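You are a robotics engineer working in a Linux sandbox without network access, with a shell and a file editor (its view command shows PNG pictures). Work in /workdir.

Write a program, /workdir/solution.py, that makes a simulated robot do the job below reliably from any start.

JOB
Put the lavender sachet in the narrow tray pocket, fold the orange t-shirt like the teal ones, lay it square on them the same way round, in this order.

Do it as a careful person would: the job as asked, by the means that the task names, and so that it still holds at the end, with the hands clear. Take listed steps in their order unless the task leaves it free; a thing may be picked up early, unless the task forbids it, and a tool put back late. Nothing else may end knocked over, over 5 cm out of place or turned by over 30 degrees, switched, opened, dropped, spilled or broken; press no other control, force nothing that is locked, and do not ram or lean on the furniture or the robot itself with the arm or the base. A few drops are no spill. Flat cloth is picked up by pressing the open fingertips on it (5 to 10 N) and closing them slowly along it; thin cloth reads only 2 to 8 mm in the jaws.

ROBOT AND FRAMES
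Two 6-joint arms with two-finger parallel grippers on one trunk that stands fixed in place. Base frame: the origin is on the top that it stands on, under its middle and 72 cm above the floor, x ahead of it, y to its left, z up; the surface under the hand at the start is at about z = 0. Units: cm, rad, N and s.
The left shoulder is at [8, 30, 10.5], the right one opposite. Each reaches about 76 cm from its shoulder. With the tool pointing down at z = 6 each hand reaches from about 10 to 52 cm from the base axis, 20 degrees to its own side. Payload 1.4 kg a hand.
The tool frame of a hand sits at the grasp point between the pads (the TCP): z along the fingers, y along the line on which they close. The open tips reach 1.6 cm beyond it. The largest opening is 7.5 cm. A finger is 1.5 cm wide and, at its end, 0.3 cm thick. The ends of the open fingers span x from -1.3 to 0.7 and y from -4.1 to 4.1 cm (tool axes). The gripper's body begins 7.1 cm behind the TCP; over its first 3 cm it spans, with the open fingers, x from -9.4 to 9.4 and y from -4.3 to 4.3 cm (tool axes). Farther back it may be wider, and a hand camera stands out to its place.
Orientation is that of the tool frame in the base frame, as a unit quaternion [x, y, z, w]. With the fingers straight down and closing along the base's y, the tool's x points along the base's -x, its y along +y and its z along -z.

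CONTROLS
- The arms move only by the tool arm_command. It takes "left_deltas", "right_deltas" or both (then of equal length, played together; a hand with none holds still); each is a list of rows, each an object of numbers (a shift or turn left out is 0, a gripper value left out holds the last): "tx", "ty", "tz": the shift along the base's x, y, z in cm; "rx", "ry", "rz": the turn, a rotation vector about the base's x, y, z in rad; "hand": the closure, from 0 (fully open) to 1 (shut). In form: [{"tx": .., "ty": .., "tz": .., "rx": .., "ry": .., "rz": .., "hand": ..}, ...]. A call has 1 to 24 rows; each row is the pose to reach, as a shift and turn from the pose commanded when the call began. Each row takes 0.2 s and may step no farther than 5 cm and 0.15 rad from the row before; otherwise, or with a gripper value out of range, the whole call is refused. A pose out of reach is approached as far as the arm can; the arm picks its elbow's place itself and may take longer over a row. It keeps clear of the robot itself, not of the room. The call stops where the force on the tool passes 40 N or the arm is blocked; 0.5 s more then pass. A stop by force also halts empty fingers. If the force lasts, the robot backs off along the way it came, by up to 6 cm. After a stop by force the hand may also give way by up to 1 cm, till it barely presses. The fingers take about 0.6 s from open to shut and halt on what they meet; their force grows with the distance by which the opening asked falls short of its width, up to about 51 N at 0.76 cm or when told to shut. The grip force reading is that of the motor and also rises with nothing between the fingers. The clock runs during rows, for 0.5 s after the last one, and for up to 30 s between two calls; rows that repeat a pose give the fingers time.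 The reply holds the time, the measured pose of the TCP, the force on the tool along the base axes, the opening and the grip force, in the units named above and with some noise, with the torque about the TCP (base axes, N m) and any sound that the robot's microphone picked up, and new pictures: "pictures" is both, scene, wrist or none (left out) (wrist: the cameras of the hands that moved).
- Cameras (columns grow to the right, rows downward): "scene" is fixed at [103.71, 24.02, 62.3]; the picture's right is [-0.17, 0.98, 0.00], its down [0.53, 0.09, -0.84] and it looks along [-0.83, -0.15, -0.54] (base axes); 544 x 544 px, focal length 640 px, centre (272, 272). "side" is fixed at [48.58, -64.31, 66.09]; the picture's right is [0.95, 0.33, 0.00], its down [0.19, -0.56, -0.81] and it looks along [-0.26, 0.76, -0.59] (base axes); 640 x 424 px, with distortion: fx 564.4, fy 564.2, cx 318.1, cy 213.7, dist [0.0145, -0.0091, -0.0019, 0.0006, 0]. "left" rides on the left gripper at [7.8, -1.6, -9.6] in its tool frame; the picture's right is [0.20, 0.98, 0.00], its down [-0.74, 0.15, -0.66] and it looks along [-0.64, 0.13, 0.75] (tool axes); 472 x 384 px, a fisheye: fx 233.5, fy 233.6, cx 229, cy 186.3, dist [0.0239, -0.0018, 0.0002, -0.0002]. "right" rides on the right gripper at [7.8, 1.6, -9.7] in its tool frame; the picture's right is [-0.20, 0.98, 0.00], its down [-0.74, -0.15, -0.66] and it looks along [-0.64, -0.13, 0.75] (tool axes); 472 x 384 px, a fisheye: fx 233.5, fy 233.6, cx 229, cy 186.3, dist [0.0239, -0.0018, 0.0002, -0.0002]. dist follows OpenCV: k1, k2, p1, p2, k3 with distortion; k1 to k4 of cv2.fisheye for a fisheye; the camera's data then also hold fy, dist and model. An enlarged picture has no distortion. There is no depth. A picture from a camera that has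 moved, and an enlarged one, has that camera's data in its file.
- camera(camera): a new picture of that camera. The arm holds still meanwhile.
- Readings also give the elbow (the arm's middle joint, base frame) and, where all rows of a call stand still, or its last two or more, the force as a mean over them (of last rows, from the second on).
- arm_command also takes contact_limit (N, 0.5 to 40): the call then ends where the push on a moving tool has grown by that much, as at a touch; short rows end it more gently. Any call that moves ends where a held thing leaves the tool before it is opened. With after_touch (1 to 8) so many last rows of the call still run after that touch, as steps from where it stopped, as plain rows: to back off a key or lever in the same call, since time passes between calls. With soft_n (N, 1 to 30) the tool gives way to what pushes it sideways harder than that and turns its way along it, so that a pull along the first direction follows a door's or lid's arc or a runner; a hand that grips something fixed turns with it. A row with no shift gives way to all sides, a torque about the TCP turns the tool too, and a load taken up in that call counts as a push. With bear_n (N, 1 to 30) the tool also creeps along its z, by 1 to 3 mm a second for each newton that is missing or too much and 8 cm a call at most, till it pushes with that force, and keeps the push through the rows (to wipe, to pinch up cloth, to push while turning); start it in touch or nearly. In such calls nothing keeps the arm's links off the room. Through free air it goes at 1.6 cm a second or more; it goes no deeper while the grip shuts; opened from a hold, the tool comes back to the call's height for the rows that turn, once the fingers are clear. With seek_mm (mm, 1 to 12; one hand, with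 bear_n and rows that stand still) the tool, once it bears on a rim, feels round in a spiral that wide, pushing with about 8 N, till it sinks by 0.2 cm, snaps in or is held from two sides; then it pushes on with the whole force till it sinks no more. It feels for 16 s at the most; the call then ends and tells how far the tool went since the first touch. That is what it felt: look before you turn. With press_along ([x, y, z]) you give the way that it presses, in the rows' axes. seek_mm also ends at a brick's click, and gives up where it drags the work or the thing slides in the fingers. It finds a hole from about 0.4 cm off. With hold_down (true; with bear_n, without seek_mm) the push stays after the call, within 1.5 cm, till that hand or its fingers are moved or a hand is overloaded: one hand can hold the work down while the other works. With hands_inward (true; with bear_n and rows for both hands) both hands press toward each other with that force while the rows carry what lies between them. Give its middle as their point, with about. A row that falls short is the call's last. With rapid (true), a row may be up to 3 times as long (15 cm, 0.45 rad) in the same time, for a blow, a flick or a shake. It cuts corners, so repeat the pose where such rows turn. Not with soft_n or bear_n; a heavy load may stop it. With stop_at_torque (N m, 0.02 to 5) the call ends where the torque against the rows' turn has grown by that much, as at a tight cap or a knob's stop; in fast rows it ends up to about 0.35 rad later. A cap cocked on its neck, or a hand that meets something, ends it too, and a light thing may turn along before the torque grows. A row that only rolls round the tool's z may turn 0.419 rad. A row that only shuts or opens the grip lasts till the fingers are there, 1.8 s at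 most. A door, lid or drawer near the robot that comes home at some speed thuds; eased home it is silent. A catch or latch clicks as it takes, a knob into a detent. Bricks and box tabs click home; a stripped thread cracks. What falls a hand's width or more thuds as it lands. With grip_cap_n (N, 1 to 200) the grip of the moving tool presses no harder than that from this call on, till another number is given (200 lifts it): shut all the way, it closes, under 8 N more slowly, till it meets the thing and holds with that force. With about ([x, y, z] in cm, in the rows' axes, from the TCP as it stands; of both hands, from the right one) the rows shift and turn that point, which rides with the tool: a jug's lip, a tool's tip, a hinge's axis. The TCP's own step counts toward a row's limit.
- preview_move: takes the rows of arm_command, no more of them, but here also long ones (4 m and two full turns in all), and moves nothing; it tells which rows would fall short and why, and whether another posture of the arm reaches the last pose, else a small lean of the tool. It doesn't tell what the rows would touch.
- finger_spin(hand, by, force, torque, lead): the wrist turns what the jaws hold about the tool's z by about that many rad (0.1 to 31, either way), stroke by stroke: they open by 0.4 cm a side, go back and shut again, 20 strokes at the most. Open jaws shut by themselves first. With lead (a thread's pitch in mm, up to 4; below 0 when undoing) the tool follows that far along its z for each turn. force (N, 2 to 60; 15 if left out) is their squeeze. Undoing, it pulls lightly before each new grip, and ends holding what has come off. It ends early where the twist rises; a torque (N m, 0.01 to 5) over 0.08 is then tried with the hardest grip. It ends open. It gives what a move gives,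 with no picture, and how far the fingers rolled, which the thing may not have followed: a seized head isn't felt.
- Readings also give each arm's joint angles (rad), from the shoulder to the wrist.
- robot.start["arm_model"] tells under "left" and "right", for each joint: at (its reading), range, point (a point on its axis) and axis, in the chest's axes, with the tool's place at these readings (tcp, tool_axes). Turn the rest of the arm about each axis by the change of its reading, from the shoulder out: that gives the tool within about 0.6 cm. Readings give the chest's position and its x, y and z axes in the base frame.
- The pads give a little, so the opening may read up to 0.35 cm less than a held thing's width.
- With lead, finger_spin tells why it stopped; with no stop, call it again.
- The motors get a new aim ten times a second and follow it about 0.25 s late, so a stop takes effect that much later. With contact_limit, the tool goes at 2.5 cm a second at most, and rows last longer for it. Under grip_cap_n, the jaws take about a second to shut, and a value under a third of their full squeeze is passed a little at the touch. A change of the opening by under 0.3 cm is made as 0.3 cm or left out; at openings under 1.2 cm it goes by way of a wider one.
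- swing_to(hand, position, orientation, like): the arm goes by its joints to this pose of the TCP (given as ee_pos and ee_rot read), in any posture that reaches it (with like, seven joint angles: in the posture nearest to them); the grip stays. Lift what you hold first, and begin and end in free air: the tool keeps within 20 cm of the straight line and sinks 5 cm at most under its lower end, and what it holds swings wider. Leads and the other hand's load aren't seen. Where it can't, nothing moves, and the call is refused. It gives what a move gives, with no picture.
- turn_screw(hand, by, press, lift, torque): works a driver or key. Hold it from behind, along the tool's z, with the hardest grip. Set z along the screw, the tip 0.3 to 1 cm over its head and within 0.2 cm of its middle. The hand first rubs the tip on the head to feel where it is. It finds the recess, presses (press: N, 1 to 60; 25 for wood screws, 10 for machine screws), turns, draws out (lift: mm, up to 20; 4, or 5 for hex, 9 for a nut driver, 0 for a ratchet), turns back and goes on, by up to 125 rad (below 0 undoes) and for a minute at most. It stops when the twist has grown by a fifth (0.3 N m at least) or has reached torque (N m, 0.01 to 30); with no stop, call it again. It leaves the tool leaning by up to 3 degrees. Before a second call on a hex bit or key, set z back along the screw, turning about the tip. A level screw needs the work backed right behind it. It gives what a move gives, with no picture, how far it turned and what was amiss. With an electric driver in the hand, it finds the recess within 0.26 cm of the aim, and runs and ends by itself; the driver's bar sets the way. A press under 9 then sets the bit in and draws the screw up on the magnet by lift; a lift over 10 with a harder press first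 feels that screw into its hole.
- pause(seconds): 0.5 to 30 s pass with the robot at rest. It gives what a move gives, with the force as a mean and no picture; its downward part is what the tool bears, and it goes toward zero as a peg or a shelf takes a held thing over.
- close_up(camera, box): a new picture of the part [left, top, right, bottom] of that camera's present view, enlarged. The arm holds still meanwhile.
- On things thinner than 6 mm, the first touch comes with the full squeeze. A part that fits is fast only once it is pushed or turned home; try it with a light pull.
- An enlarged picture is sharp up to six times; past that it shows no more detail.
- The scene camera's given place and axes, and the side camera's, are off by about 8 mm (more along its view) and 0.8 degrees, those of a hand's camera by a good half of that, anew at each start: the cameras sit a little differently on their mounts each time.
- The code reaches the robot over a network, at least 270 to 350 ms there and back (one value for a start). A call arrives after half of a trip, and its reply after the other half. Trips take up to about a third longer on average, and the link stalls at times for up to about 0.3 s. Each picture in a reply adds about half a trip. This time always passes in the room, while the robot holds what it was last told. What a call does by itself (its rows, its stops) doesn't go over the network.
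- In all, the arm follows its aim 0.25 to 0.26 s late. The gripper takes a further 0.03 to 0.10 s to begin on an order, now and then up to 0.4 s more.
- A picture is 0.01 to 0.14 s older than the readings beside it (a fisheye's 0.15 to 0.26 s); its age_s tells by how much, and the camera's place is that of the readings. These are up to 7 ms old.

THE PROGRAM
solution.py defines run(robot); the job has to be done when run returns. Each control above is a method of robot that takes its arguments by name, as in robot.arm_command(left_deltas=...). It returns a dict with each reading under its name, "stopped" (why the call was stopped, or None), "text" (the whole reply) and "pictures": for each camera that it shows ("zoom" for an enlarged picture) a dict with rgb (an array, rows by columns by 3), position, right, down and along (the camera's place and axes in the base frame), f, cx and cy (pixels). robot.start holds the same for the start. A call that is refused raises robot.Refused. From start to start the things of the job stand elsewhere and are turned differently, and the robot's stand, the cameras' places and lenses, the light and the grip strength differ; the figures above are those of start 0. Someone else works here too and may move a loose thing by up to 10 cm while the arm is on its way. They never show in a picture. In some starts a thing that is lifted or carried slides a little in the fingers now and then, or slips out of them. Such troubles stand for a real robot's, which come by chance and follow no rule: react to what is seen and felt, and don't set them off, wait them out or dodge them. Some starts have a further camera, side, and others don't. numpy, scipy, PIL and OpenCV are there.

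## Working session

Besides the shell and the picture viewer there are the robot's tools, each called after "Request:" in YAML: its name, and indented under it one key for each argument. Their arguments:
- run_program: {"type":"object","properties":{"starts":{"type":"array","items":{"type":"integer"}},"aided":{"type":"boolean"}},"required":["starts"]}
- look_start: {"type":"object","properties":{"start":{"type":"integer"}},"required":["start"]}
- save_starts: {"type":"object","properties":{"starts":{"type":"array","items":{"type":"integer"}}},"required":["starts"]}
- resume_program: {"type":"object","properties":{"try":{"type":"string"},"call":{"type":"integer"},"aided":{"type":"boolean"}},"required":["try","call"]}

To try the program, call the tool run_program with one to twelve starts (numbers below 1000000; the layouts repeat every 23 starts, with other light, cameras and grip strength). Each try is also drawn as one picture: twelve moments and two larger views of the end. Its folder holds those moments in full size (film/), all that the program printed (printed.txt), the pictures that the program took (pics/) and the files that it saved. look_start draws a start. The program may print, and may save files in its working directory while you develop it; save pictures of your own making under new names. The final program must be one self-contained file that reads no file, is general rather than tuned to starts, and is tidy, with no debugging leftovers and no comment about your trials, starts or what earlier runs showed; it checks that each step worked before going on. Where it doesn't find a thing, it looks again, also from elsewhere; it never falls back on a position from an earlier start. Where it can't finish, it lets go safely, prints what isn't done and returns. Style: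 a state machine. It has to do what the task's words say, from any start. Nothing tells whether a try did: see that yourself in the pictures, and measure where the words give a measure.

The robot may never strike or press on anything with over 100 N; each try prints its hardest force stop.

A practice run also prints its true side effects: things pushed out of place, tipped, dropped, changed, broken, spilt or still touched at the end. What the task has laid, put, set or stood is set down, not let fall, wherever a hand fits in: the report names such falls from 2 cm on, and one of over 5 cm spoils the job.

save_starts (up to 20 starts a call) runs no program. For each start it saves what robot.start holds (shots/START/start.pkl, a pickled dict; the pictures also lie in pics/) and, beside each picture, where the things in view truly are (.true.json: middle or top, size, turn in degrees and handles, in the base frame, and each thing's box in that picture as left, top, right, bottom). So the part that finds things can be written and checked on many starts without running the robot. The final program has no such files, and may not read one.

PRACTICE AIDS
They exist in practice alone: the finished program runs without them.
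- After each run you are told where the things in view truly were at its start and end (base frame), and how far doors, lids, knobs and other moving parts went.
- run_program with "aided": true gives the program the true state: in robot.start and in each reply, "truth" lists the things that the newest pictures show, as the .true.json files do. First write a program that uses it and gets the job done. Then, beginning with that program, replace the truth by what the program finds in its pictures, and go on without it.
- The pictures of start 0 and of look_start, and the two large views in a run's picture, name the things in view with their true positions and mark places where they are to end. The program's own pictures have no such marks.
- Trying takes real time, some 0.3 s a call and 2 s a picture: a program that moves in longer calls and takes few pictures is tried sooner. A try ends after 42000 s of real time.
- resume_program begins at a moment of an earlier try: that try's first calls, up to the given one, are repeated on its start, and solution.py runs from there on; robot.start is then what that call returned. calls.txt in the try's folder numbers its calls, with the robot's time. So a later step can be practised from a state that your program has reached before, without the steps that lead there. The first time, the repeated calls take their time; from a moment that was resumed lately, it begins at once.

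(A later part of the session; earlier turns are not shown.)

View /tmp/a.png

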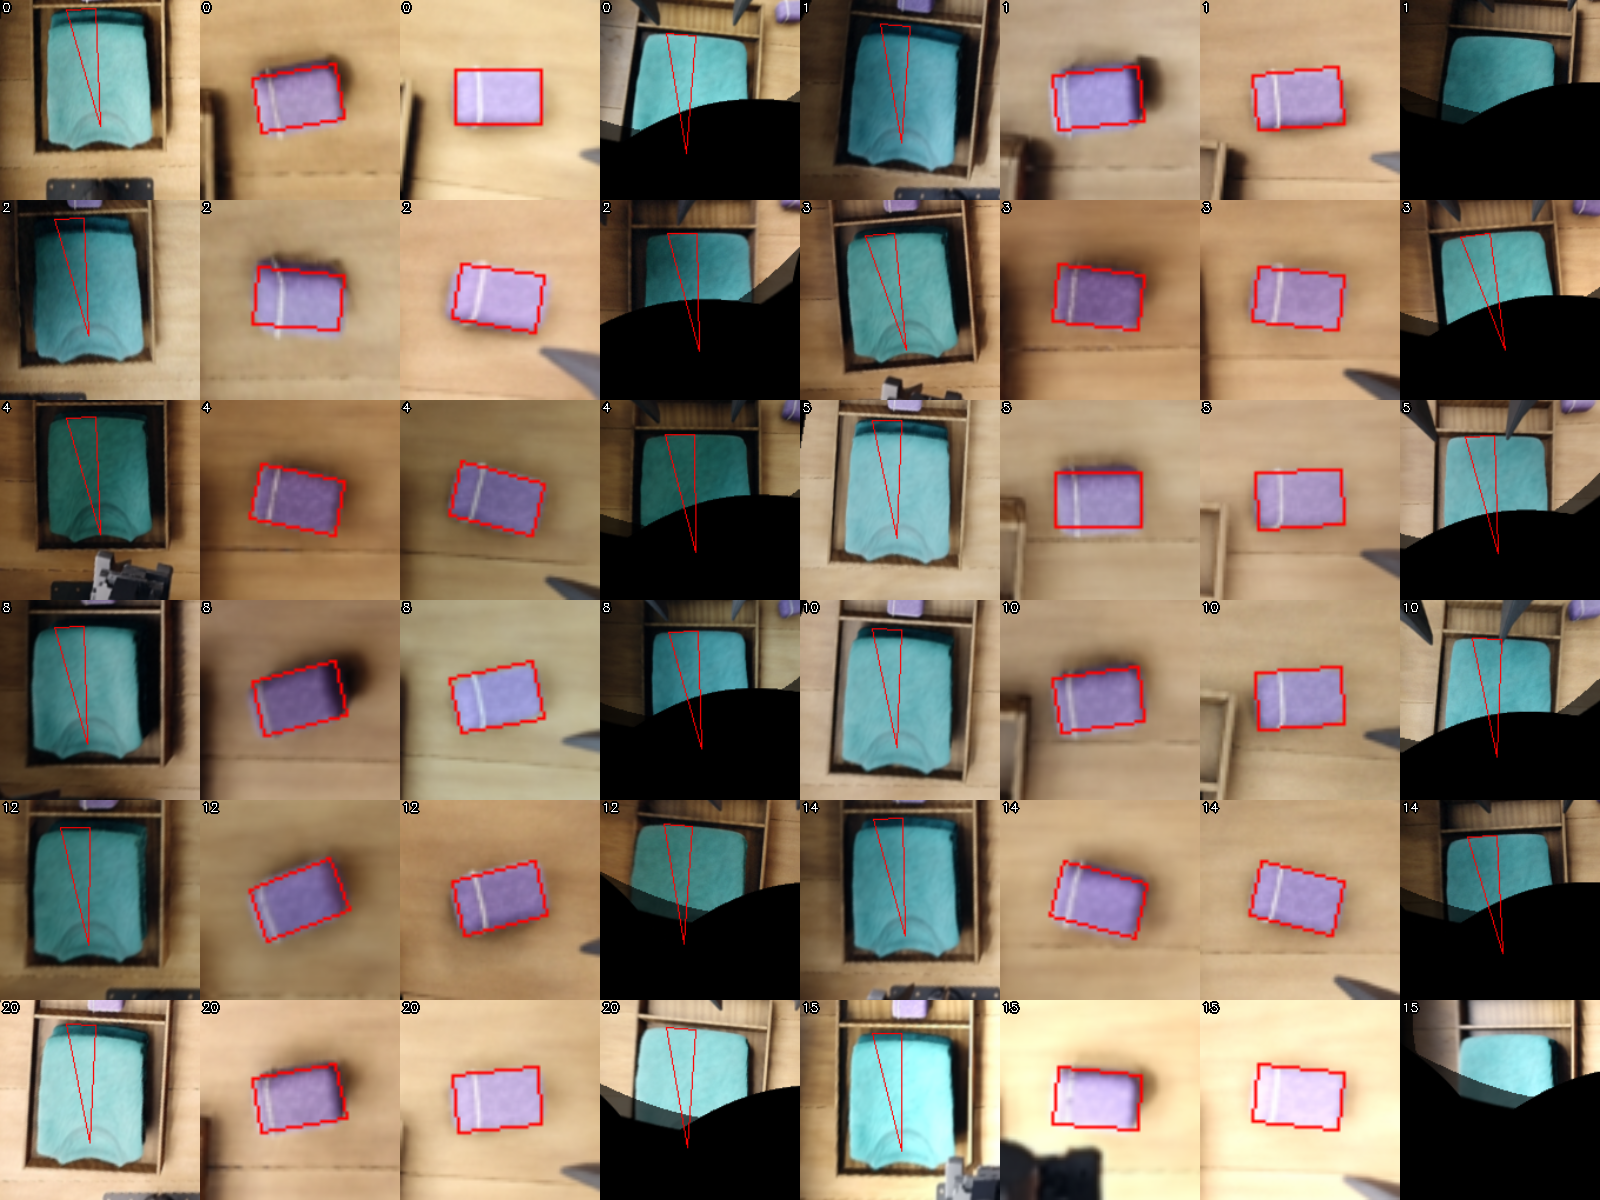

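```bash
cd /workdir && ls src dev runs && cat src/a_kin.py
```

```text
dev:
arms.py
cam.py
camerr.py
e008.py
e009.py
e010.py
e012.py
feas.py
fitcol.py
fitcol2.py
kin.py
lib0.py
lib1.py
mock0.py
mock1.py
probe2.py
see.py
topview.py
vt.py
vt2.py

runs:
003_start0
004_start0
005_start1
005_start12
005_start3
005_start4
006_start0
006_start1
006_start10
006_start11
006_start12
006_start14
006_start20
006_start3
006_start4
006_start5
006_start6
006_start8
007_start0
007_start23
008_start0
008_start15
008_start8
009_start11
009_start21
009_start7
010_start0
010_start1
010_start10
010_start11
010_start12
010_start14
010_start20
010_start3
010_start4
010_start5
010_start6
010_start8
011_start0
011_start1
011_start10
011_start11
011_start2
011_start3
011_start4
011_start5
011_start6
011_start7
011_start8
011_start9
012_start0
012_start1
012_start10
012_start12
012_start14
012_start15
012_start2
012_start20
012_start3
012_start4
012_start5
012_start8
013_start0
013_start1
013_start10
013_start12
013_start14
013_start15
013_start2
013_start20
013_start3
013_start4
013_start5
013_start8

src:
a_kin.py
b_arms.py
c_see.py
"""Puts the sachet in the tray's pocket, then spreads, folds and stacks the t-shirt.

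Lengths are in cm, angles in rad, and the position of a hand is that of its fingertips.
"""
import math
from collections import Counter, namedtuple

import cv2
import numpy as np
from scipy import ndimage
from scipy.spatial.transform import Rotation


class Trouble(Exception):
    """A step did not go as planned."""


class Slipped(Trouble):
    """What a hand held has left its fingers."""


# ---------------------------------------------------------------- geometry

HANDS = ('left', 'right')
SIDE = {'left': 1.0, 'right': -1.0}
OTHER = {'left': 'right', 'right': 'left'}
DOWN = np.diag([-1.0, 1.0, -1.0])
UP = np.array([0.0, 0.0, 1.0])


def wrap(a):
    return (a + math.pi) % (2 * math.pi) - math.pi


def norm(v):
    return np.linalg.norm(v, axis=-1)


def unit(v):
    return np.asarray(v, float) / (norm(v) + 1e-9)


def angle(v):
    return math.atan2(v[1], v[0])


def heading(a):
    return np.array([math.cos(a), math.sin(a)])


def left_of(v):
    return np.array([-v[1], v[0]])


def at(xy, z):
    return np.array([xy[0], xy[1], z], float)


def turn(vector):
    return Rotation.from_rotvec(vector).as_matrix()


def turn_between(start, end):
    return Rotation.from_matrix(end @ start.T).as_rotvec()


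def lean(R, toward, by):
    """R with the fingers swung toward a level direction."""
    return turn([by * toward[1], -by * toward[0], 0.0]) @ R


def tool(yaw):
    """Fingers straight down, the camera looking along `yaw` and the jaws closing across it."""
    return turn([0, 0, yaw]) @ DOWN


class Frame:
    """Level axes: s runs along `along`, t to its left."""

    def __init__(self, origin, along):
        self.origin, self.along = np.asarray(origin, float), unit(along)
        self.across = left_of(self.along)

    def point(self, s, t=0.0):
        return self.origin + s * self.along + t * self.across

    def s(self, xy):
        return (xy - self.origin) @ self.along

    def t(self, xy):
        return (xy - self.origin) @ self.across

    def covers(self, xy, size, margin=0.0):
        return (abs(self.s(xy)) < size[0] / 2 + margin) & (abs(self.t(xy)) < size[1] / 2 + margin)


# ---------------------------------------------------------------- reach and clearance

BASE = {'left': np.array([6.0, 30.0]), 'right': np.array([6.0, -30.0])}
UPPER, FORE, BEND, WRIST, TOOL_Z, TOOL_X, TIP = 26.4, 25.22, 0.2402, 7.4, 18.23, 4.41, 1.6
Q_LOW = np.array([-2.4, -1.45, 0.3, -1.49, -1.45, -2.0])
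Q_HIGH = np.array([2.4, 2.0, 2.8, 1.49, 1.45, 2.0])

# Spheres that cover the left arm: link, place in the link's axes, radius. The last two are its camera.
SPHERES = np.array([
    (0, 0, 0, -8.5, 4.6), (0, 2.5, 0, 0.6, 4.7), (0, 7.9, 0, -4.1, 1.9),
    (1, 0, 0, 3.1, 5.1), (1, 0.6, 0, 8.7, 3.7), (1, 0, 0, 15, 3.6), (1, 0, 0, 20, 3.4), (1, 0, 0, 26.4, 4.3),
    (2, -4, 0, 5, 3.3), (2, -3, 0, 10, 3.3), (2, -2, 0, 15, 2.8), (2, -1, 0, 20, 2.6),
    (2, 0, 3, 25.2, 3), (2, 0, -3, 25.2, 3),
    (3, -4, 0, 2.5, 2.8), (3, -4.7, 0, 7.4, 2.8), (3, -8.5, 0, 7.6, 3), (4, 0, 0, 0.5, 3), (4, 0, 0, 4.2, 2.8),
    (5, 0, 2.6, -1.4, 0.7), (5, 0, -2.6, -1.4, 0.7), (5, -2.4, 3, -4.6, 1.4), (5, -2.4, -3, -4.6, 1.4),
    (5, -7.6, 2.9, -9.8, 2.1), (5, -7.6, -2.9, -9.8, 2.1), (5, -1.2, 3.3, -9.4, 2), (5, -1.2, -3.3, -9.4, 2),
    (5, 3.7, -1.1, -14.3, 1.3), (5, 7.7, -1.7, -12, 1.8)])
LINK, RADIUS = SPHERES[:, 0].astype(int), SPHERES[:, 4]
WHOLE_ARM, SHOULDER, GRIPPER, GRIPPER_BODY = slice(None), slice(0, 6), slice(-10, None), slice(-6, None)


def small_turns():
    """Rotations of growing size, finely spaced at first."""
    fine, coarse = (np.mgrid[-n:n + 1, -n:n + 1, -n:n + 1].reshape(3, -1).T * step for n, step in ((7, 0.035), (14, 0.11)))
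    vectors = np.vstack([fine, coarse[norm(coarse) > 0.25]])
    return turn(vectors[np.argsort(norm(vectors), kind='stable')[:12000]])


NUDGES = small_turns()


def azimuth(hand, p):
    return angle(np.asarray(p[:2]) - BASE[hand])


def joints(hand, p, R):
    """Joint angles for fingertip poses of any leading shape; zero where the wrist is over the base."""
    wrist = p - TOOL_Z * R[..., 2] - TOOL_X * R[..., 0]
    offset, z = wrist[..., :2] - BASE[hand], R[..., 2]
    yaw, radius = np.arctan2(offset[..., 1], offset[..., 0]), norm(offset)
    c, s = np.cos(yaw), np.sin(yaw)
    side = np.arcsin(np.clip(c * z[..., 1] - s * z[..., 0], -1, 1))
    pitch = (np.arctan2(c * z[..., 0] + s * z[..., 1], z[..., 2]) + 1) % (2 * math.pi) - 1
    r, h = radius - WRIST * np.sin(pitch) - 2.0, wrist[..., 2] - WRIST * np.cos(pitch) - 10.5
    elbow = np.arccos(np.clip((r * r + h * h - UPPER ** 2 - FORE ** 2) / (2 * UPPER * FORE), -1, 1))
    shoulder = np.arctan2(r, h) - np.arctan2(FORE * np.sin(elbow), UPPER + FORE * np.cos(elbow))
    unrolled = np.stack([np.cos(pitch) * c, np.cos(pitch) * s, -np.sin(pitch)], -1)
    roll = np.arctan2(-(unrolled * R[..., 1]).sum(-1), (unrolled * R[..., 0]).sum(-1))
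    return np.stack([yaw, shoulder, elbow, pitch - shoulder - elbow - BEND, side, roll], -1) * (radius > 3.0)[..., None]


def spheres(hand, p, R):
    """Centres of the spheres that cover an arm."""
    q = joints(hand, p, R)
    c, s, o = np.cos(q[..., 0]), np.sin(q[..., 0]), np.zeros_like(q[..., 0])
    out, left, up = np.stack([c, s, o], -1), np.stack([-s, c, o], -1), np.stack([o, o, o + 1], -1)

    def pitched(a):
        cos, sin = np.cos(a)[..., None], np.sin(a)[..., None]
        return np.stack([cos * out - sin * up, left, sin * out + cos * up], -1)

    axes = [pitched(a) for a in (o, q[..., 1], q[..., 1:3].sum(-1), q[..., 1:4].sum(-1) + BEND)]
    axes += [np.stack([axes[3][..., 0], np.cross(R[..., 2], axes[3][..., 0]), R[..., 2]], -1), R + 0 * axes[0]]
    origins = [at(BASE[hand], 10.5) + 0 * out]
    for step in (2 * out, UPPER * axes[1][..., 2], FORE * axes[2][..., 2], WRIST * axes[3][..., 2]):
        origins.append(origins[-1] + step)
    origins.append(p + 0 * out)
    local = SPHERES[:, 1:4].copy()
    local[-2:, 1] *= SIDE[hand]
    return np.stack(origins, -2)[..., LINK, :] + (np.stack(axes, -3)[..., LINK, :, :] @ local[..., None])[..., 0]


def gap(a, b, part_a=WHOLE_ARM, part_b=WHOLE_ARM):
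    """Least distance between two sets of spheres."""
    a, b = a[..., part_a, :], b[..., part_b, :]
    squared = (a * a).sum(-1)[..., :, None] + (b * b).sum(-1)[..., None, :] - 2 * a @ np.swapaxes(b, -1, -2)
    return (np.sqrt(np.maximum(squared, 0)) - RADIUS[part_a, None] - RADIUS[part_b]).min((-1, -2))


def attitudes(inward, tilt=0.0, dip=0.0, turned=(-1, 1), firm=1.0):
    """Orientations that close about along `inward`, each with a cost.

    The hand leans across its jaws by about `tilt`, and along them by about `dip`, which lowers the outer finger.
    `turned` lists the sides (+1: left of `inward`) to which its camera may look.
    """
    swerves = [0, -0.12, 0.12, -0.25, 0.25, -0.45, 0.45, -0.7, 0.7, -1.0, 1.0]
    dips = dip + np.arange(-1.0, 0.7, 0.2) if dip else [0.0]
    swerve, side, t, d = (v.ravel() for v in np.meshgrid(swerves, turned, np.arange(-0.8, 0.81, 0.1), dips))
    yaw = angle(inward) + swerve + side * math.pi / 2
    R = Rotation.from_euler('ZXY', np.c_[yaw, -side * d, -t]).as_matrix() @ DOWN
    cost = firm * abs(swerve) + 0.8 * abs(t - tilt) + 1.5 * np.maximum(-t, 0) * (dip == 0) + 1.5 * abs(d - dip)
    return R, cost


class Space:
    """Tells which hand poses are within reach and clear of the robot, the table and what stands on it."""

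    def __init__(self):
        self.blocks = []

    def height(self, xy):
        z = np.zeros(xy.shape[:-1])
        for frame, size in self.blocks:
            z = np.maximum(z, size[2] * frame.covers(xy, size, 1.5))
        return z

    def allows(self, hand, p, R, margin=0.0, other=None):
        q = joints(hand, p, R)
        ok = ((q > Q_LOW + margin) & (q < Q_HIGH - margin)).all(-1)
        if ok.any():
            c = spheres(hand, np.broadcast_to(p, R.shape[:-1])[ok], R[ok])
            body, pole = c[:, GRIPPER_BODY], np.where(c[..., 2] - RADIUS < 10, 6.0, 3.5)
            clear = gap(c, c, GRIPPER, SHOULDER) > 1.3 + 15 * margin
            clear &= (norm(c[..., :2]) - RADIUS > pole).all(-1)
            clear &= (body[..., 2] - RADIUS[GRIPPER_BODY] > self.height(body[..., :2]) + 0.3).all(-1)
            if other is not None:
                clear &= gap(c, other[ok] if other.ndim == 3 else other) > 1.2 + 15 * margin
            ok[ok] = clear
        return ok

    def fit(self, hand, p, R, margin=0.0, other=None):
        """An allowed orientation near R: leant outward if that helps, else turned any way."""
        leant = turn(np.arange(0, 2.2, 0.025)[:, None] * at(-left_of(heading(azimuth(hand, p))), 0)) @ R
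        q = joints(hand, p, leant)
        R = leant[((q > Q_LOW + margin) & (q < Q_HIGH - margin))[:, 1:4].all(-1).argmax()]
        for nudges in np.split(NUDGES, [1, 100, 500, 1500, 3500, 7000]):
            ok = self.allows(hand, p, nudges @ R, margin, other)
            if ok.any():
                return nudges[ok.argmax()] @ R
        raise Trouble(f'the {hand} hand cannot reach {np.round(p, 1)}')

    def choose(self, wishes, other=None):
        """The cheapest orientations that suit one or both hands. wishes: hand -> (positions, orientations, costs)."""
        options = {}
        for hand, (positions, R, cost) in wishes.items():
            cost = cost + 0.05 * abs(joints(hand, positions[0], R)[:, 5])
            for p in positions:
                ok = self.allows(hand, p, R, 0.03, other)
                R, cost = R[ok], cost[ok]
                if not len(R):
                    raise Trouble(f'the {hand} hand cannot work at {np.round(p, 1)}')
            order = np.argsort(cost)
            order = np.r_[order[:50], order[50::1 + len(order) // 60]]
            options[hand] = R[order], cost[order], spheres(hand, positions[0], R[order])
        if len(options) == 1:
            return {hand: R[0] for hand, (R, _, _) in options.items()}
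        (R_left, cost_left, left), (R_right, cost_right, right) = options['left'], options['right']
        room = gap(left[:, None], right[None])
        total = np.where(room > 1.8, cost_left[:, None] + cost_right + 0.15 * np.maximum(3.5 - room, 0), np.inf)
        i, j = np.unravel_index(total.argmin(), total.shape)
        if np.isinf(total[i, j]):
            raise Trouble("the hands are in each other's way")
        return {'left': R_left[i], 'right': R_right[j]}
```

```bash
cd /workdir && cat src/b_arms.py src/c_see.py
```

```text
# ---------------------------------------------------------------- motion

# One hand's goal in a step: what is None stays as it is, and the step takes at least `rows` rows.
To = namedtuple('To', 'p R jaws rows', defaults=(None, None, None, 1))
WIDE_OPEN = 7.5


class Arms:
    """Moves the fingertips along straight lines, turning the hands where they must to stay clear."""

    def __init__(self, robot):
        self.robot, self.reading, self.space = robot, dict(robot.start), Space()
        self.aim = {hand: self.pose(hand) for hand in HANDS}
        self.jaws = {hand: self.width(hand) for hand in HANDS}

    def pose(self, hand):
        R = Rotation.from_quat(self.reading[hand + '_ee_rot']).as_matrix()
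        return np.array(self.reading[hand + '_ee_pos'], float) + TIP * R[:, 2], R

    def width(self, hand):
        return self.reading[hand + '_grip_width']

    def choose(self, wishes):
        resting = [spheres(hand, *self.aim[hand]) for hand in HANDS if hand not in wishes]
        return self.space.choose(wishes, *resting)

    def move(self, *steps, stride=4.7, look=None, **options):
        """Plays steps, each a dict of hand -> To; with `look`, it comes to rest and takes those pictures."""
        rows = self.plan(steps, stride)
        if look:
            rows = {hand: poses + poses[-1:] * 2 for hand, poses in rows.items()}
        count = max(map(len, rows.values()))
        for i in range(0, count, 24):
            if look and i + 24 >= count:
                options['pictures'] = look
            self.send({hand: poses[i:i + 24] for hand, poses in rows.items()}, options)

    def plan(self, steps, stride):
        hands = [hand for hand in HANDS if any(hand in step for step in steps)]
        rows = {hand: [(*self.aim[hand], self.jaws[hand])] for hand in hands}
        for step in steps:
            start = {hand: To(*rows[hand][-1]) for hand in hands}
            goal = {hand: To(*(a if b is None else b for a, b in zip(start[hand], step.get(hand, To())))) for hand in hands}
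            ends = {hand: (np.array([goal[hand].p], float), np.array([goal[hand].R])) for hand in hands}
            self.make_feasible(ends, 0.02)
            shift = {hand: ends[hand][0][0] - start[hand].p for hand in hands}
            spin = {hand: turn_between(start[hand].R, ends[hand][1][0]) for hand in hands}
            n = math.ceil(max(max(goal[hand].rows, norm(shift[hand]) / stride, norm(spin[hand]) / 0.14) for hand in hands))
            f = np.arange(1, n + 1)[:, None] / n
            line = {hand: (start[hand].p + f * shift[hand], turn(f * spin[hand]) @ start[hand].R) for hand in hands}
            self.make_feasible(line, 0.0)
            for hand in hands:
                rows[hand] += zip(*line[hand], start[hand].jaws + f[:, 0] * (goal[hand].jaws - start[hand].jaws))
        return self.subdivided(rows)

    def make_feasible(self, poses, margin):
        """Turns the hands in rows of poses as far as needed; the arm that reaches less far gives way."""
        order = sorted(poses, key=lambda hand: -norm(poses[hand][0][-1, :2] - BASE[hand]))
        second = OTHER[order[0]]
        other = spheres(second, *poses.get(second, self.aim[second]))
        if second in poses:
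            other[:, SHOULDER.stop - 1:, 2] = 1000.0
        for hand in order:
            ps, Rs = poses[hand]
            for i in np.nonzero(~self.space.allows(hand, ps, Rs, margin, other))[0]:
                Rs[i] = self.space.fit(hand, ps[i], Rs[i], margin, other[i] if other.ndim == 3 else other)
            other = spheres(hand, ps, Rs)

    @staticmethod
    def subdivided(rows):
        """Splits rows that turn farther than the robot accepts."""
        out = {hand: [] for hand in rows}
        for i in range(1, max(map(len, rows.values()))):
            spin = {hand: turn_between(poses[i - 1][1], poses[i][1]) for hand, poses in rows.items()}
            n = max(1, *(math.ceil(norm(v) / 0.148) for v in spin.values()))
            for hand, poses in rows.items():
                (p0, R0, jaws0), (p1, _, jaws1) = poses[i - 1:i + 1]
                for f in np.arange(1, n + 1) / n:
                    out[hand].append((p0 + f * (p1 - p0), turn(f * spin[hand]) @ R0, jaws0 + f * (jaws1 - jaws0)))
        return out

    def send(self, rows, options):
        deltas = {}
        for hand, poses in rows.items():
            p0, R0 = self.aim[hand]
            values = [(*(p - p0 - TIP * (R - R0)[:, 2]), *turn_between(R0, R), np.clip(1 - jaws / WIDE_OPEN, 0, 1))
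                      for p, R, jaws in poses]
            deltas[hand + '_deltas'] = [dict(zip(('tx', 'ty', 'tz', 'rx', 'ry', 'rz', 'hand'), map(float, v))) for v in values]
        try:
            reply = self.robot.arm_command(**deltas, **options)
            fault = reply['stopped'] or ('a hand fell short' if 'out of reach' in reply['text'] else None)
        except self.robot.Refused as refusal:
            reply, fault = self.robot.pause(seconds=0.5), str(refusal)
        self.reading.update(reply)
        for hand, poses in rows.items():
            if fault:
                self.aim[hand] = self.pose(hand)
                self.jaws[hand] = self.width(hand) if self.width(hand) > 1.2 and self.jaws[hand] > 0 else 0.0
            else:
                self.aim[hand], self.jaws[hand] = poses[-1][:2], poses[-1][2]
        if fault:
            raise (Slipped if 'left the tool' in fault else Trouble)(fault)


# ---------------------------------------------------------------- vision

SCALE = 5
CORNER = np.array([0.0, -60.0])
GRID = CORNER + np.moveaxis(np.mgrid[:76 * SCALE, :124 * SCALE], 0, -1) / SCALE


def project(picture, points):
    """Pixels of base-frame points."""
    d = (points - picture['position']).astype(np.float32)
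    x, y, z = (d @ np.float32(picture[axis]) for axis in ('right', 'down', 'along'))
    if picture.get('model') == 'fisheye':
        r, k = np.hypot(x, y), picture['dist']
        t = np.arctan2(r, z)
        scale = t * (1 + k[0] * t ** 2 + k[1] * t ** 4) / np.maximum(r, 1e-6)
    else:
        scale = 1 / np.maximum(z, 1e-3)
    return np.stack([picture['cx'] + picture['f'] * scale * x, picture['cy'] + picture['f'] * scale * y], -1).astype(np.float32)


def disc(radius):
    return cv2.getStructuringElement(cv2.MORPH_ELLIPSE, (2 * radius + 1,) * 2)


def opened(mask, radius):
    return cv2.morphologyEx(mask.astype(np.uint8), cv2.MORPH_OPEN, disc(radius)) > 0


def closed(mask, radius):
    return cv2.morphologyEx(mask.astype(np.uint8), cv2.MORPH_CLOSE, disc(radius)) > 0


def grown(mask, radius):
    return cv2.dilate(mask.astype(np.uint8), disc(radius)) > 0


def largest(mask):
    count, labels, stats, _ = cv2.connectedComponentsWithStats(mask.astype(np.uint8))
    return labels == 1 + stats[1:, cv2.CC_STAT_AREA].argmax() if count > 1 else np.zeros(mask.shape, bool)


def area(mask):
    return mask.sum() / SCALE ** 2


def mount_error(picture, p, R, opening):
    """How far a hand's camera sits from its reading, in tool axes, judged by the fingertips. None if they don't show."""
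    depth, across = np.mgrid[-30:31, -20:21] * 0.05
    width, weight = 0.14 + 0.27 * np.maximum(depth, 0), 1 / (0.6 + abs(depth))
    finger = weight * ((depth > 0) & (abs(across) < width - 0.05))
    around = weight * ((depth > -0.45) & (abs(across) < width + 0.4) & ((depth < -0.05) | (abs(across) > width + 0.05)))
    wedge = np.float32(around / around.sum() - finger / finger.sum())
    brightness = np.log(np.float32(picture['rgb'][..., 0]) + 25)
    camera = R.T @ (picture['position'] - p)
    z, y = np.mgrid[3.6:-4:-0.05, -3:3:0.05]
    normal, offset, inner = 0.02 * np.eye(3), np.zeros(3), np.s_[:-35, 22:-22]
    for side in (-1, 1):
        tip = np.array([0.3, side * (opening / 2 + 0.2), 0.0])
        plane = tip + np.stack([0 * z, y, z], -1)
        patch = cv2.remap(brightness, project(picture, p + plane @ R.T), None, cv2.INTER_LINEAR)
        score = cv2.filter2D(patch, -1, wedge)[inner]
        best = np.unravel_index(score.argmax(), score.shape)
        if score[best] < 0.25:
            return None
        ray = unit(plane[inner][best] - camera)
        across_ray = np.eye(3) - np.outer(ray, ray)
        normal, offset = normal + across_ray, offset + across_ray @ (tip - camera)
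    error = np.linalg.solve(normal, offset)
    return error if norm(error) < 2.5 else None


class View:
    """A picture redrawn from above on the level plane at height z. A hand's view is truest under its fingertips."""

    def __init__(self, picture, z, fingertips=None):
        self.camera, self.z = picture['position'], z
        pixels = project(picture, np.dstack([GRID, np.full(GRID.shape[:2], z)]))
        self.seen = ((pixels > 1) & (pixels < np.array(picture['rgb'].shape[1::-1]) - 2)).all(-1)
        self.distance = np.full(GRID.shape[:2], 15.0)
        if fingertips is not None:
            self.distance = norm(GRID - fingertips[:2])
            self.seen &= (self.distance < 30) & (norm(pixels - [picture['cx'], picture['cy']]) < 1.05 * picture['f'])
        smooth = cv2.GaussianBlur(np.float32(picture['rgb']) / 255, (0, 0), 0.7)
        self.rgb = cv2.remap(smooth, pixels, None, cv2.INTER_LINEAR)
        self.light, self.red, self.yellow = np.moveaxis(cv2.cvtColor(self.rgb, cv2.COLOR_RGB2Lab), -1, 0)
        self.warm = self.seen & (self.yellow > 6) & (self.light > 20) & (self.red > -10)

    def patch(self, colour, least_area):
        """The largest patch in which `colour` is positive, or None."""
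        mask = largest(closed(opened(self.seen & (colour > 0), 1), 5))
        return ndimage.binary_fill_holes(mask) if area(mask) > least_area else None

    def sachet(self):
        """Frame along the lavender sachet, or None."""
        wood = np.median(self.yellow[self.warm]) if self.warm.any() else 20.0
        purple = np.minimum(self.red - 5, 0.5 * self.red - self.yellow - 12)
        core = self.patch(purple, 5)
        if core is None:
            return None
        cool = np.minimum(0.3 * (wood - 20), 3) + 0.3 * self.red - self.yellow
        mask = self.patch(np.where(grown(core, 12), np.minimum(cool, self.red - 2), -1), 12)
        if mask is None or area(mask) > 60:
            return None
        centre, (a, b), degrees = cv2.minAreaRect(np.float32(GRID[opened(mask, 2)]))
        return Frame(centre, heading(math.radians(degrees + 90 * (a < b))))

    def pile(self):
        """Frame at the middle of the teal pile's far edge, pointing away from the robot, or None."""
        mask = self.patch(-self.red - 0.2 * self.yellow - 7, 80)
        if mask is None:
            return None
        points = GRID[mask]
        cut = grown(~self.seen, 2)[mask]
        frame = Frame(points.mean(0), [1, 0])
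        for _ in range(3):
            s, t = frame.s(points), frame.t(points)
            far = np.median([s[abs(t - lane) < 0.3].max(initial=-99) for lane in np.arange(-4, 4.1, 0.5)])
            rows = [(row - far, abs(s - row) < 0.25) for row in far - np.arange(3.5, 20.0, 0.5)]
            middles = [(row, (t[on].max() + t[on].min()) / 2) for row, on in rows
                       if on.any() and not cut[on].any() and np.ptp(t[on]) > 14]
            if len(middles) < 8:
                return None
            slope, offset = np.polyfit(*np.transpose(middles), 1)
            frame = Frame(frame.point(far, offset), frame.along + slope * frame.across)
        return frame

    def table_edge(self, strip):
        """The x at which the wood ends within a strip of the table, or the farthest wood in sight."""
        wood = np.median(self.light[self.warm & strip & (GRID[..., 0] > 35) & (GRID[..., 0] < 50)])
        beyond = opened(~self.warm | (self.light < 0.68 * wood), 2) & (GRID[..., 0] > 45)
        beyond[-1] = True
        columns = np.nonzero(strip.any(0))[0]
        return np.percentile(GRID[beyond[:, columns].argmax(0), 0, 0], 80)

    def shirt(self, table):
        """Mask of the orange shirt, or None if it can't be told from the wood. `table` masks the open table."""
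        if area(self.warm & table) < 60:
            return None
        bright = np.percentile(self.light[self.warm & table], 70)
        tone = cv2.GaussianBlur(self.red + 0.15 * self.yellow, (0, 0), 0.8)
        values = tone[self.warm & table & (self.light > 0.65 * bright)]
        wood, orange = np.percentile(values, [8, 98])
        for _ in range(6):
            limit = wood + max(0.42 * (orange - wood), 5.5)
            if area(values > limit) < 8:
                return None
            wood, orange = np.median(values[values <= limit]), np.median(values[values > limit])
        sure = opened(self.warm & (self.light > np.where(table, 0.25, 0.72) * bright) & (tone > limit), 1)
        sure &= largest(grown(sure & table, 6)) | ~table
        # Glare gives cloth and wood the same colour; there the cloth's shadow line decides.
        glare = self.rgb[..., 0] > 0.955 * np.percentile(self.rgb[..., 0][self.warm], 99.8)
        doubtful = grown(sure, 2) | (self.warm & grown(glare, 2) & grown(sure, 18))
        markers = np.where(sure, 2, np.where(doubtful, 0, 1)).astype(np.int32)
        cv2.watershed((self.rgb * 255).astype(np.uint8), markers)
        return ndimage.binary_fill_holes(largest(opened(closed(markers == 2, 2), 2)))


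class Outline:
    """The shirt's outline, pieced together from the views taken since it was last touched."""

    def __init__(self):
        self.cloth, self.distance = np.zeros(GRID.shape[:2], bool), np.full(GRID.shape[:2], np.inf)

    def add(self, view, table):
        cloth = view.shirt(table)
        if cloth is None:
            return
        known = cloth | (view.seen & ~grown(table & opened(~view.warm, 2), 2))
        better = known & (view.distance <= self.distance)
        self.cloth[better], self.distance[better] = cloth[better], view.distance[better]

    def rim(self, wanted):
        """The best seen of the outline's points for which `wanted` holds."""
        bare = ~self.cloth & np.isfinite(self.distance)
        rim = largest(opened(self.cloth, 2)) & grown(opened(bare, 2), 2)
        points, distance = GRID[rim], self.distance[rim]
        keep = wanted(points)
        return points[keep & (distance < distance[keep].min() + 9)] if keep.any() else points[keep]

    def corner(self, outward, near, radius):
        """The point within `radius` of `near` that lies farthest outward, or None."""
        points = self.rim(lambda p: norm(p - near) < radius)
        if len(points) < 10:
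            return None
        reach = points @ outward
        return points[reach > reach.max() - 0.25].mean(0)

    def edge(self, near, outward, reach=5.0, half=1.5):
        """Where the line through `near` leaves the cloth in the direction `outward`, or None."""
        frame = Frame(near, outward)
        points = self.rim(lambda p: frame.covers(p, (2 * reach, 2 * half)))
        lane = np.floor(frame.t(points) * 2.5)
        outermost = [frame.s(points[lane == i]).max() for i in np.unique(lane)]
        return frame.point(np.median(outermost)) if len(outermost) >= 2.5 * half else None

    def middle(self, near=None, radius=4.0):
        """The middle of the cloth, or of its part around `near`."""
        points = GRID[largest(self.cloth)]
        if near is not None:
            points = points[norm(points - near) < radius]
        return points.mean(0) if len(points) else None


class Eyes:
    """Gives views from the newest pictures, with the cameras' places corrected by what has been seen."""

    def __init__(self, arms):
        self.arms, self.mount_errors, self.sightings = arms, {hand: [] for hand in HANDS}, []
        for hand in HANDS:
            self.hand_picture(hand)

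    def picture(self, camera):
        picture = dict(self.arms.reading['pictures'][camera])
        for key in ('position', 'right', 'down', 'along'):
            picture[key] = np.array(picture[key], float)
        return picture

    def hand_picture(self, hand):
        picture, (p, R), errors = self.picture(hand), self.arms.pose(hand), self.mount_errors[hand]
        if self.arms.jaws[hand] > 2:
            error = mount_error(picture, p, R, self.arms.width(hand))
            if error is not None:
                errors.append(error)
        if errors:
            picture['position'] += R @ np.median(errors, 0)
        return picture

    def hand(self, hand, z):
        return View(self.hand_picture(hand), z, self.arms.pose(hand)[0])

    def scene_turn(self, position):
        """The small turn of the scene camera that best explains where the hands found what it showed."""
        seen, found = ([unit(pair[k] - position) for pair in self.sightings] + list(0.15 * np.eye(3)) for k in (0, 1))
        return Rotation.align_vectors(found, seen)[0].as_matrix()

    def scene_picture(self):
        picture = self.picture('scene')
        self.scene_position = picture['position']
        correction = self.scene_turn(self.scene_position)
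        for axis in ('right', 'down', 'along'):
            picture[axis] = correction @ picture[axis]
        return picture

    def scene(self, z):
        return View(self.scene_picture(), z)

    def calibrate(self, *pairs):
        """Takes pairs of a point as the scene camera showed it and as a hand's camera found it."""
        position = self.scene_position
        undo = self.scene_turn(position).T
        self.sightings += [(position + undo @ (seen - position), found) for seen, found in pairs if norm(seen - found) < 5]
```

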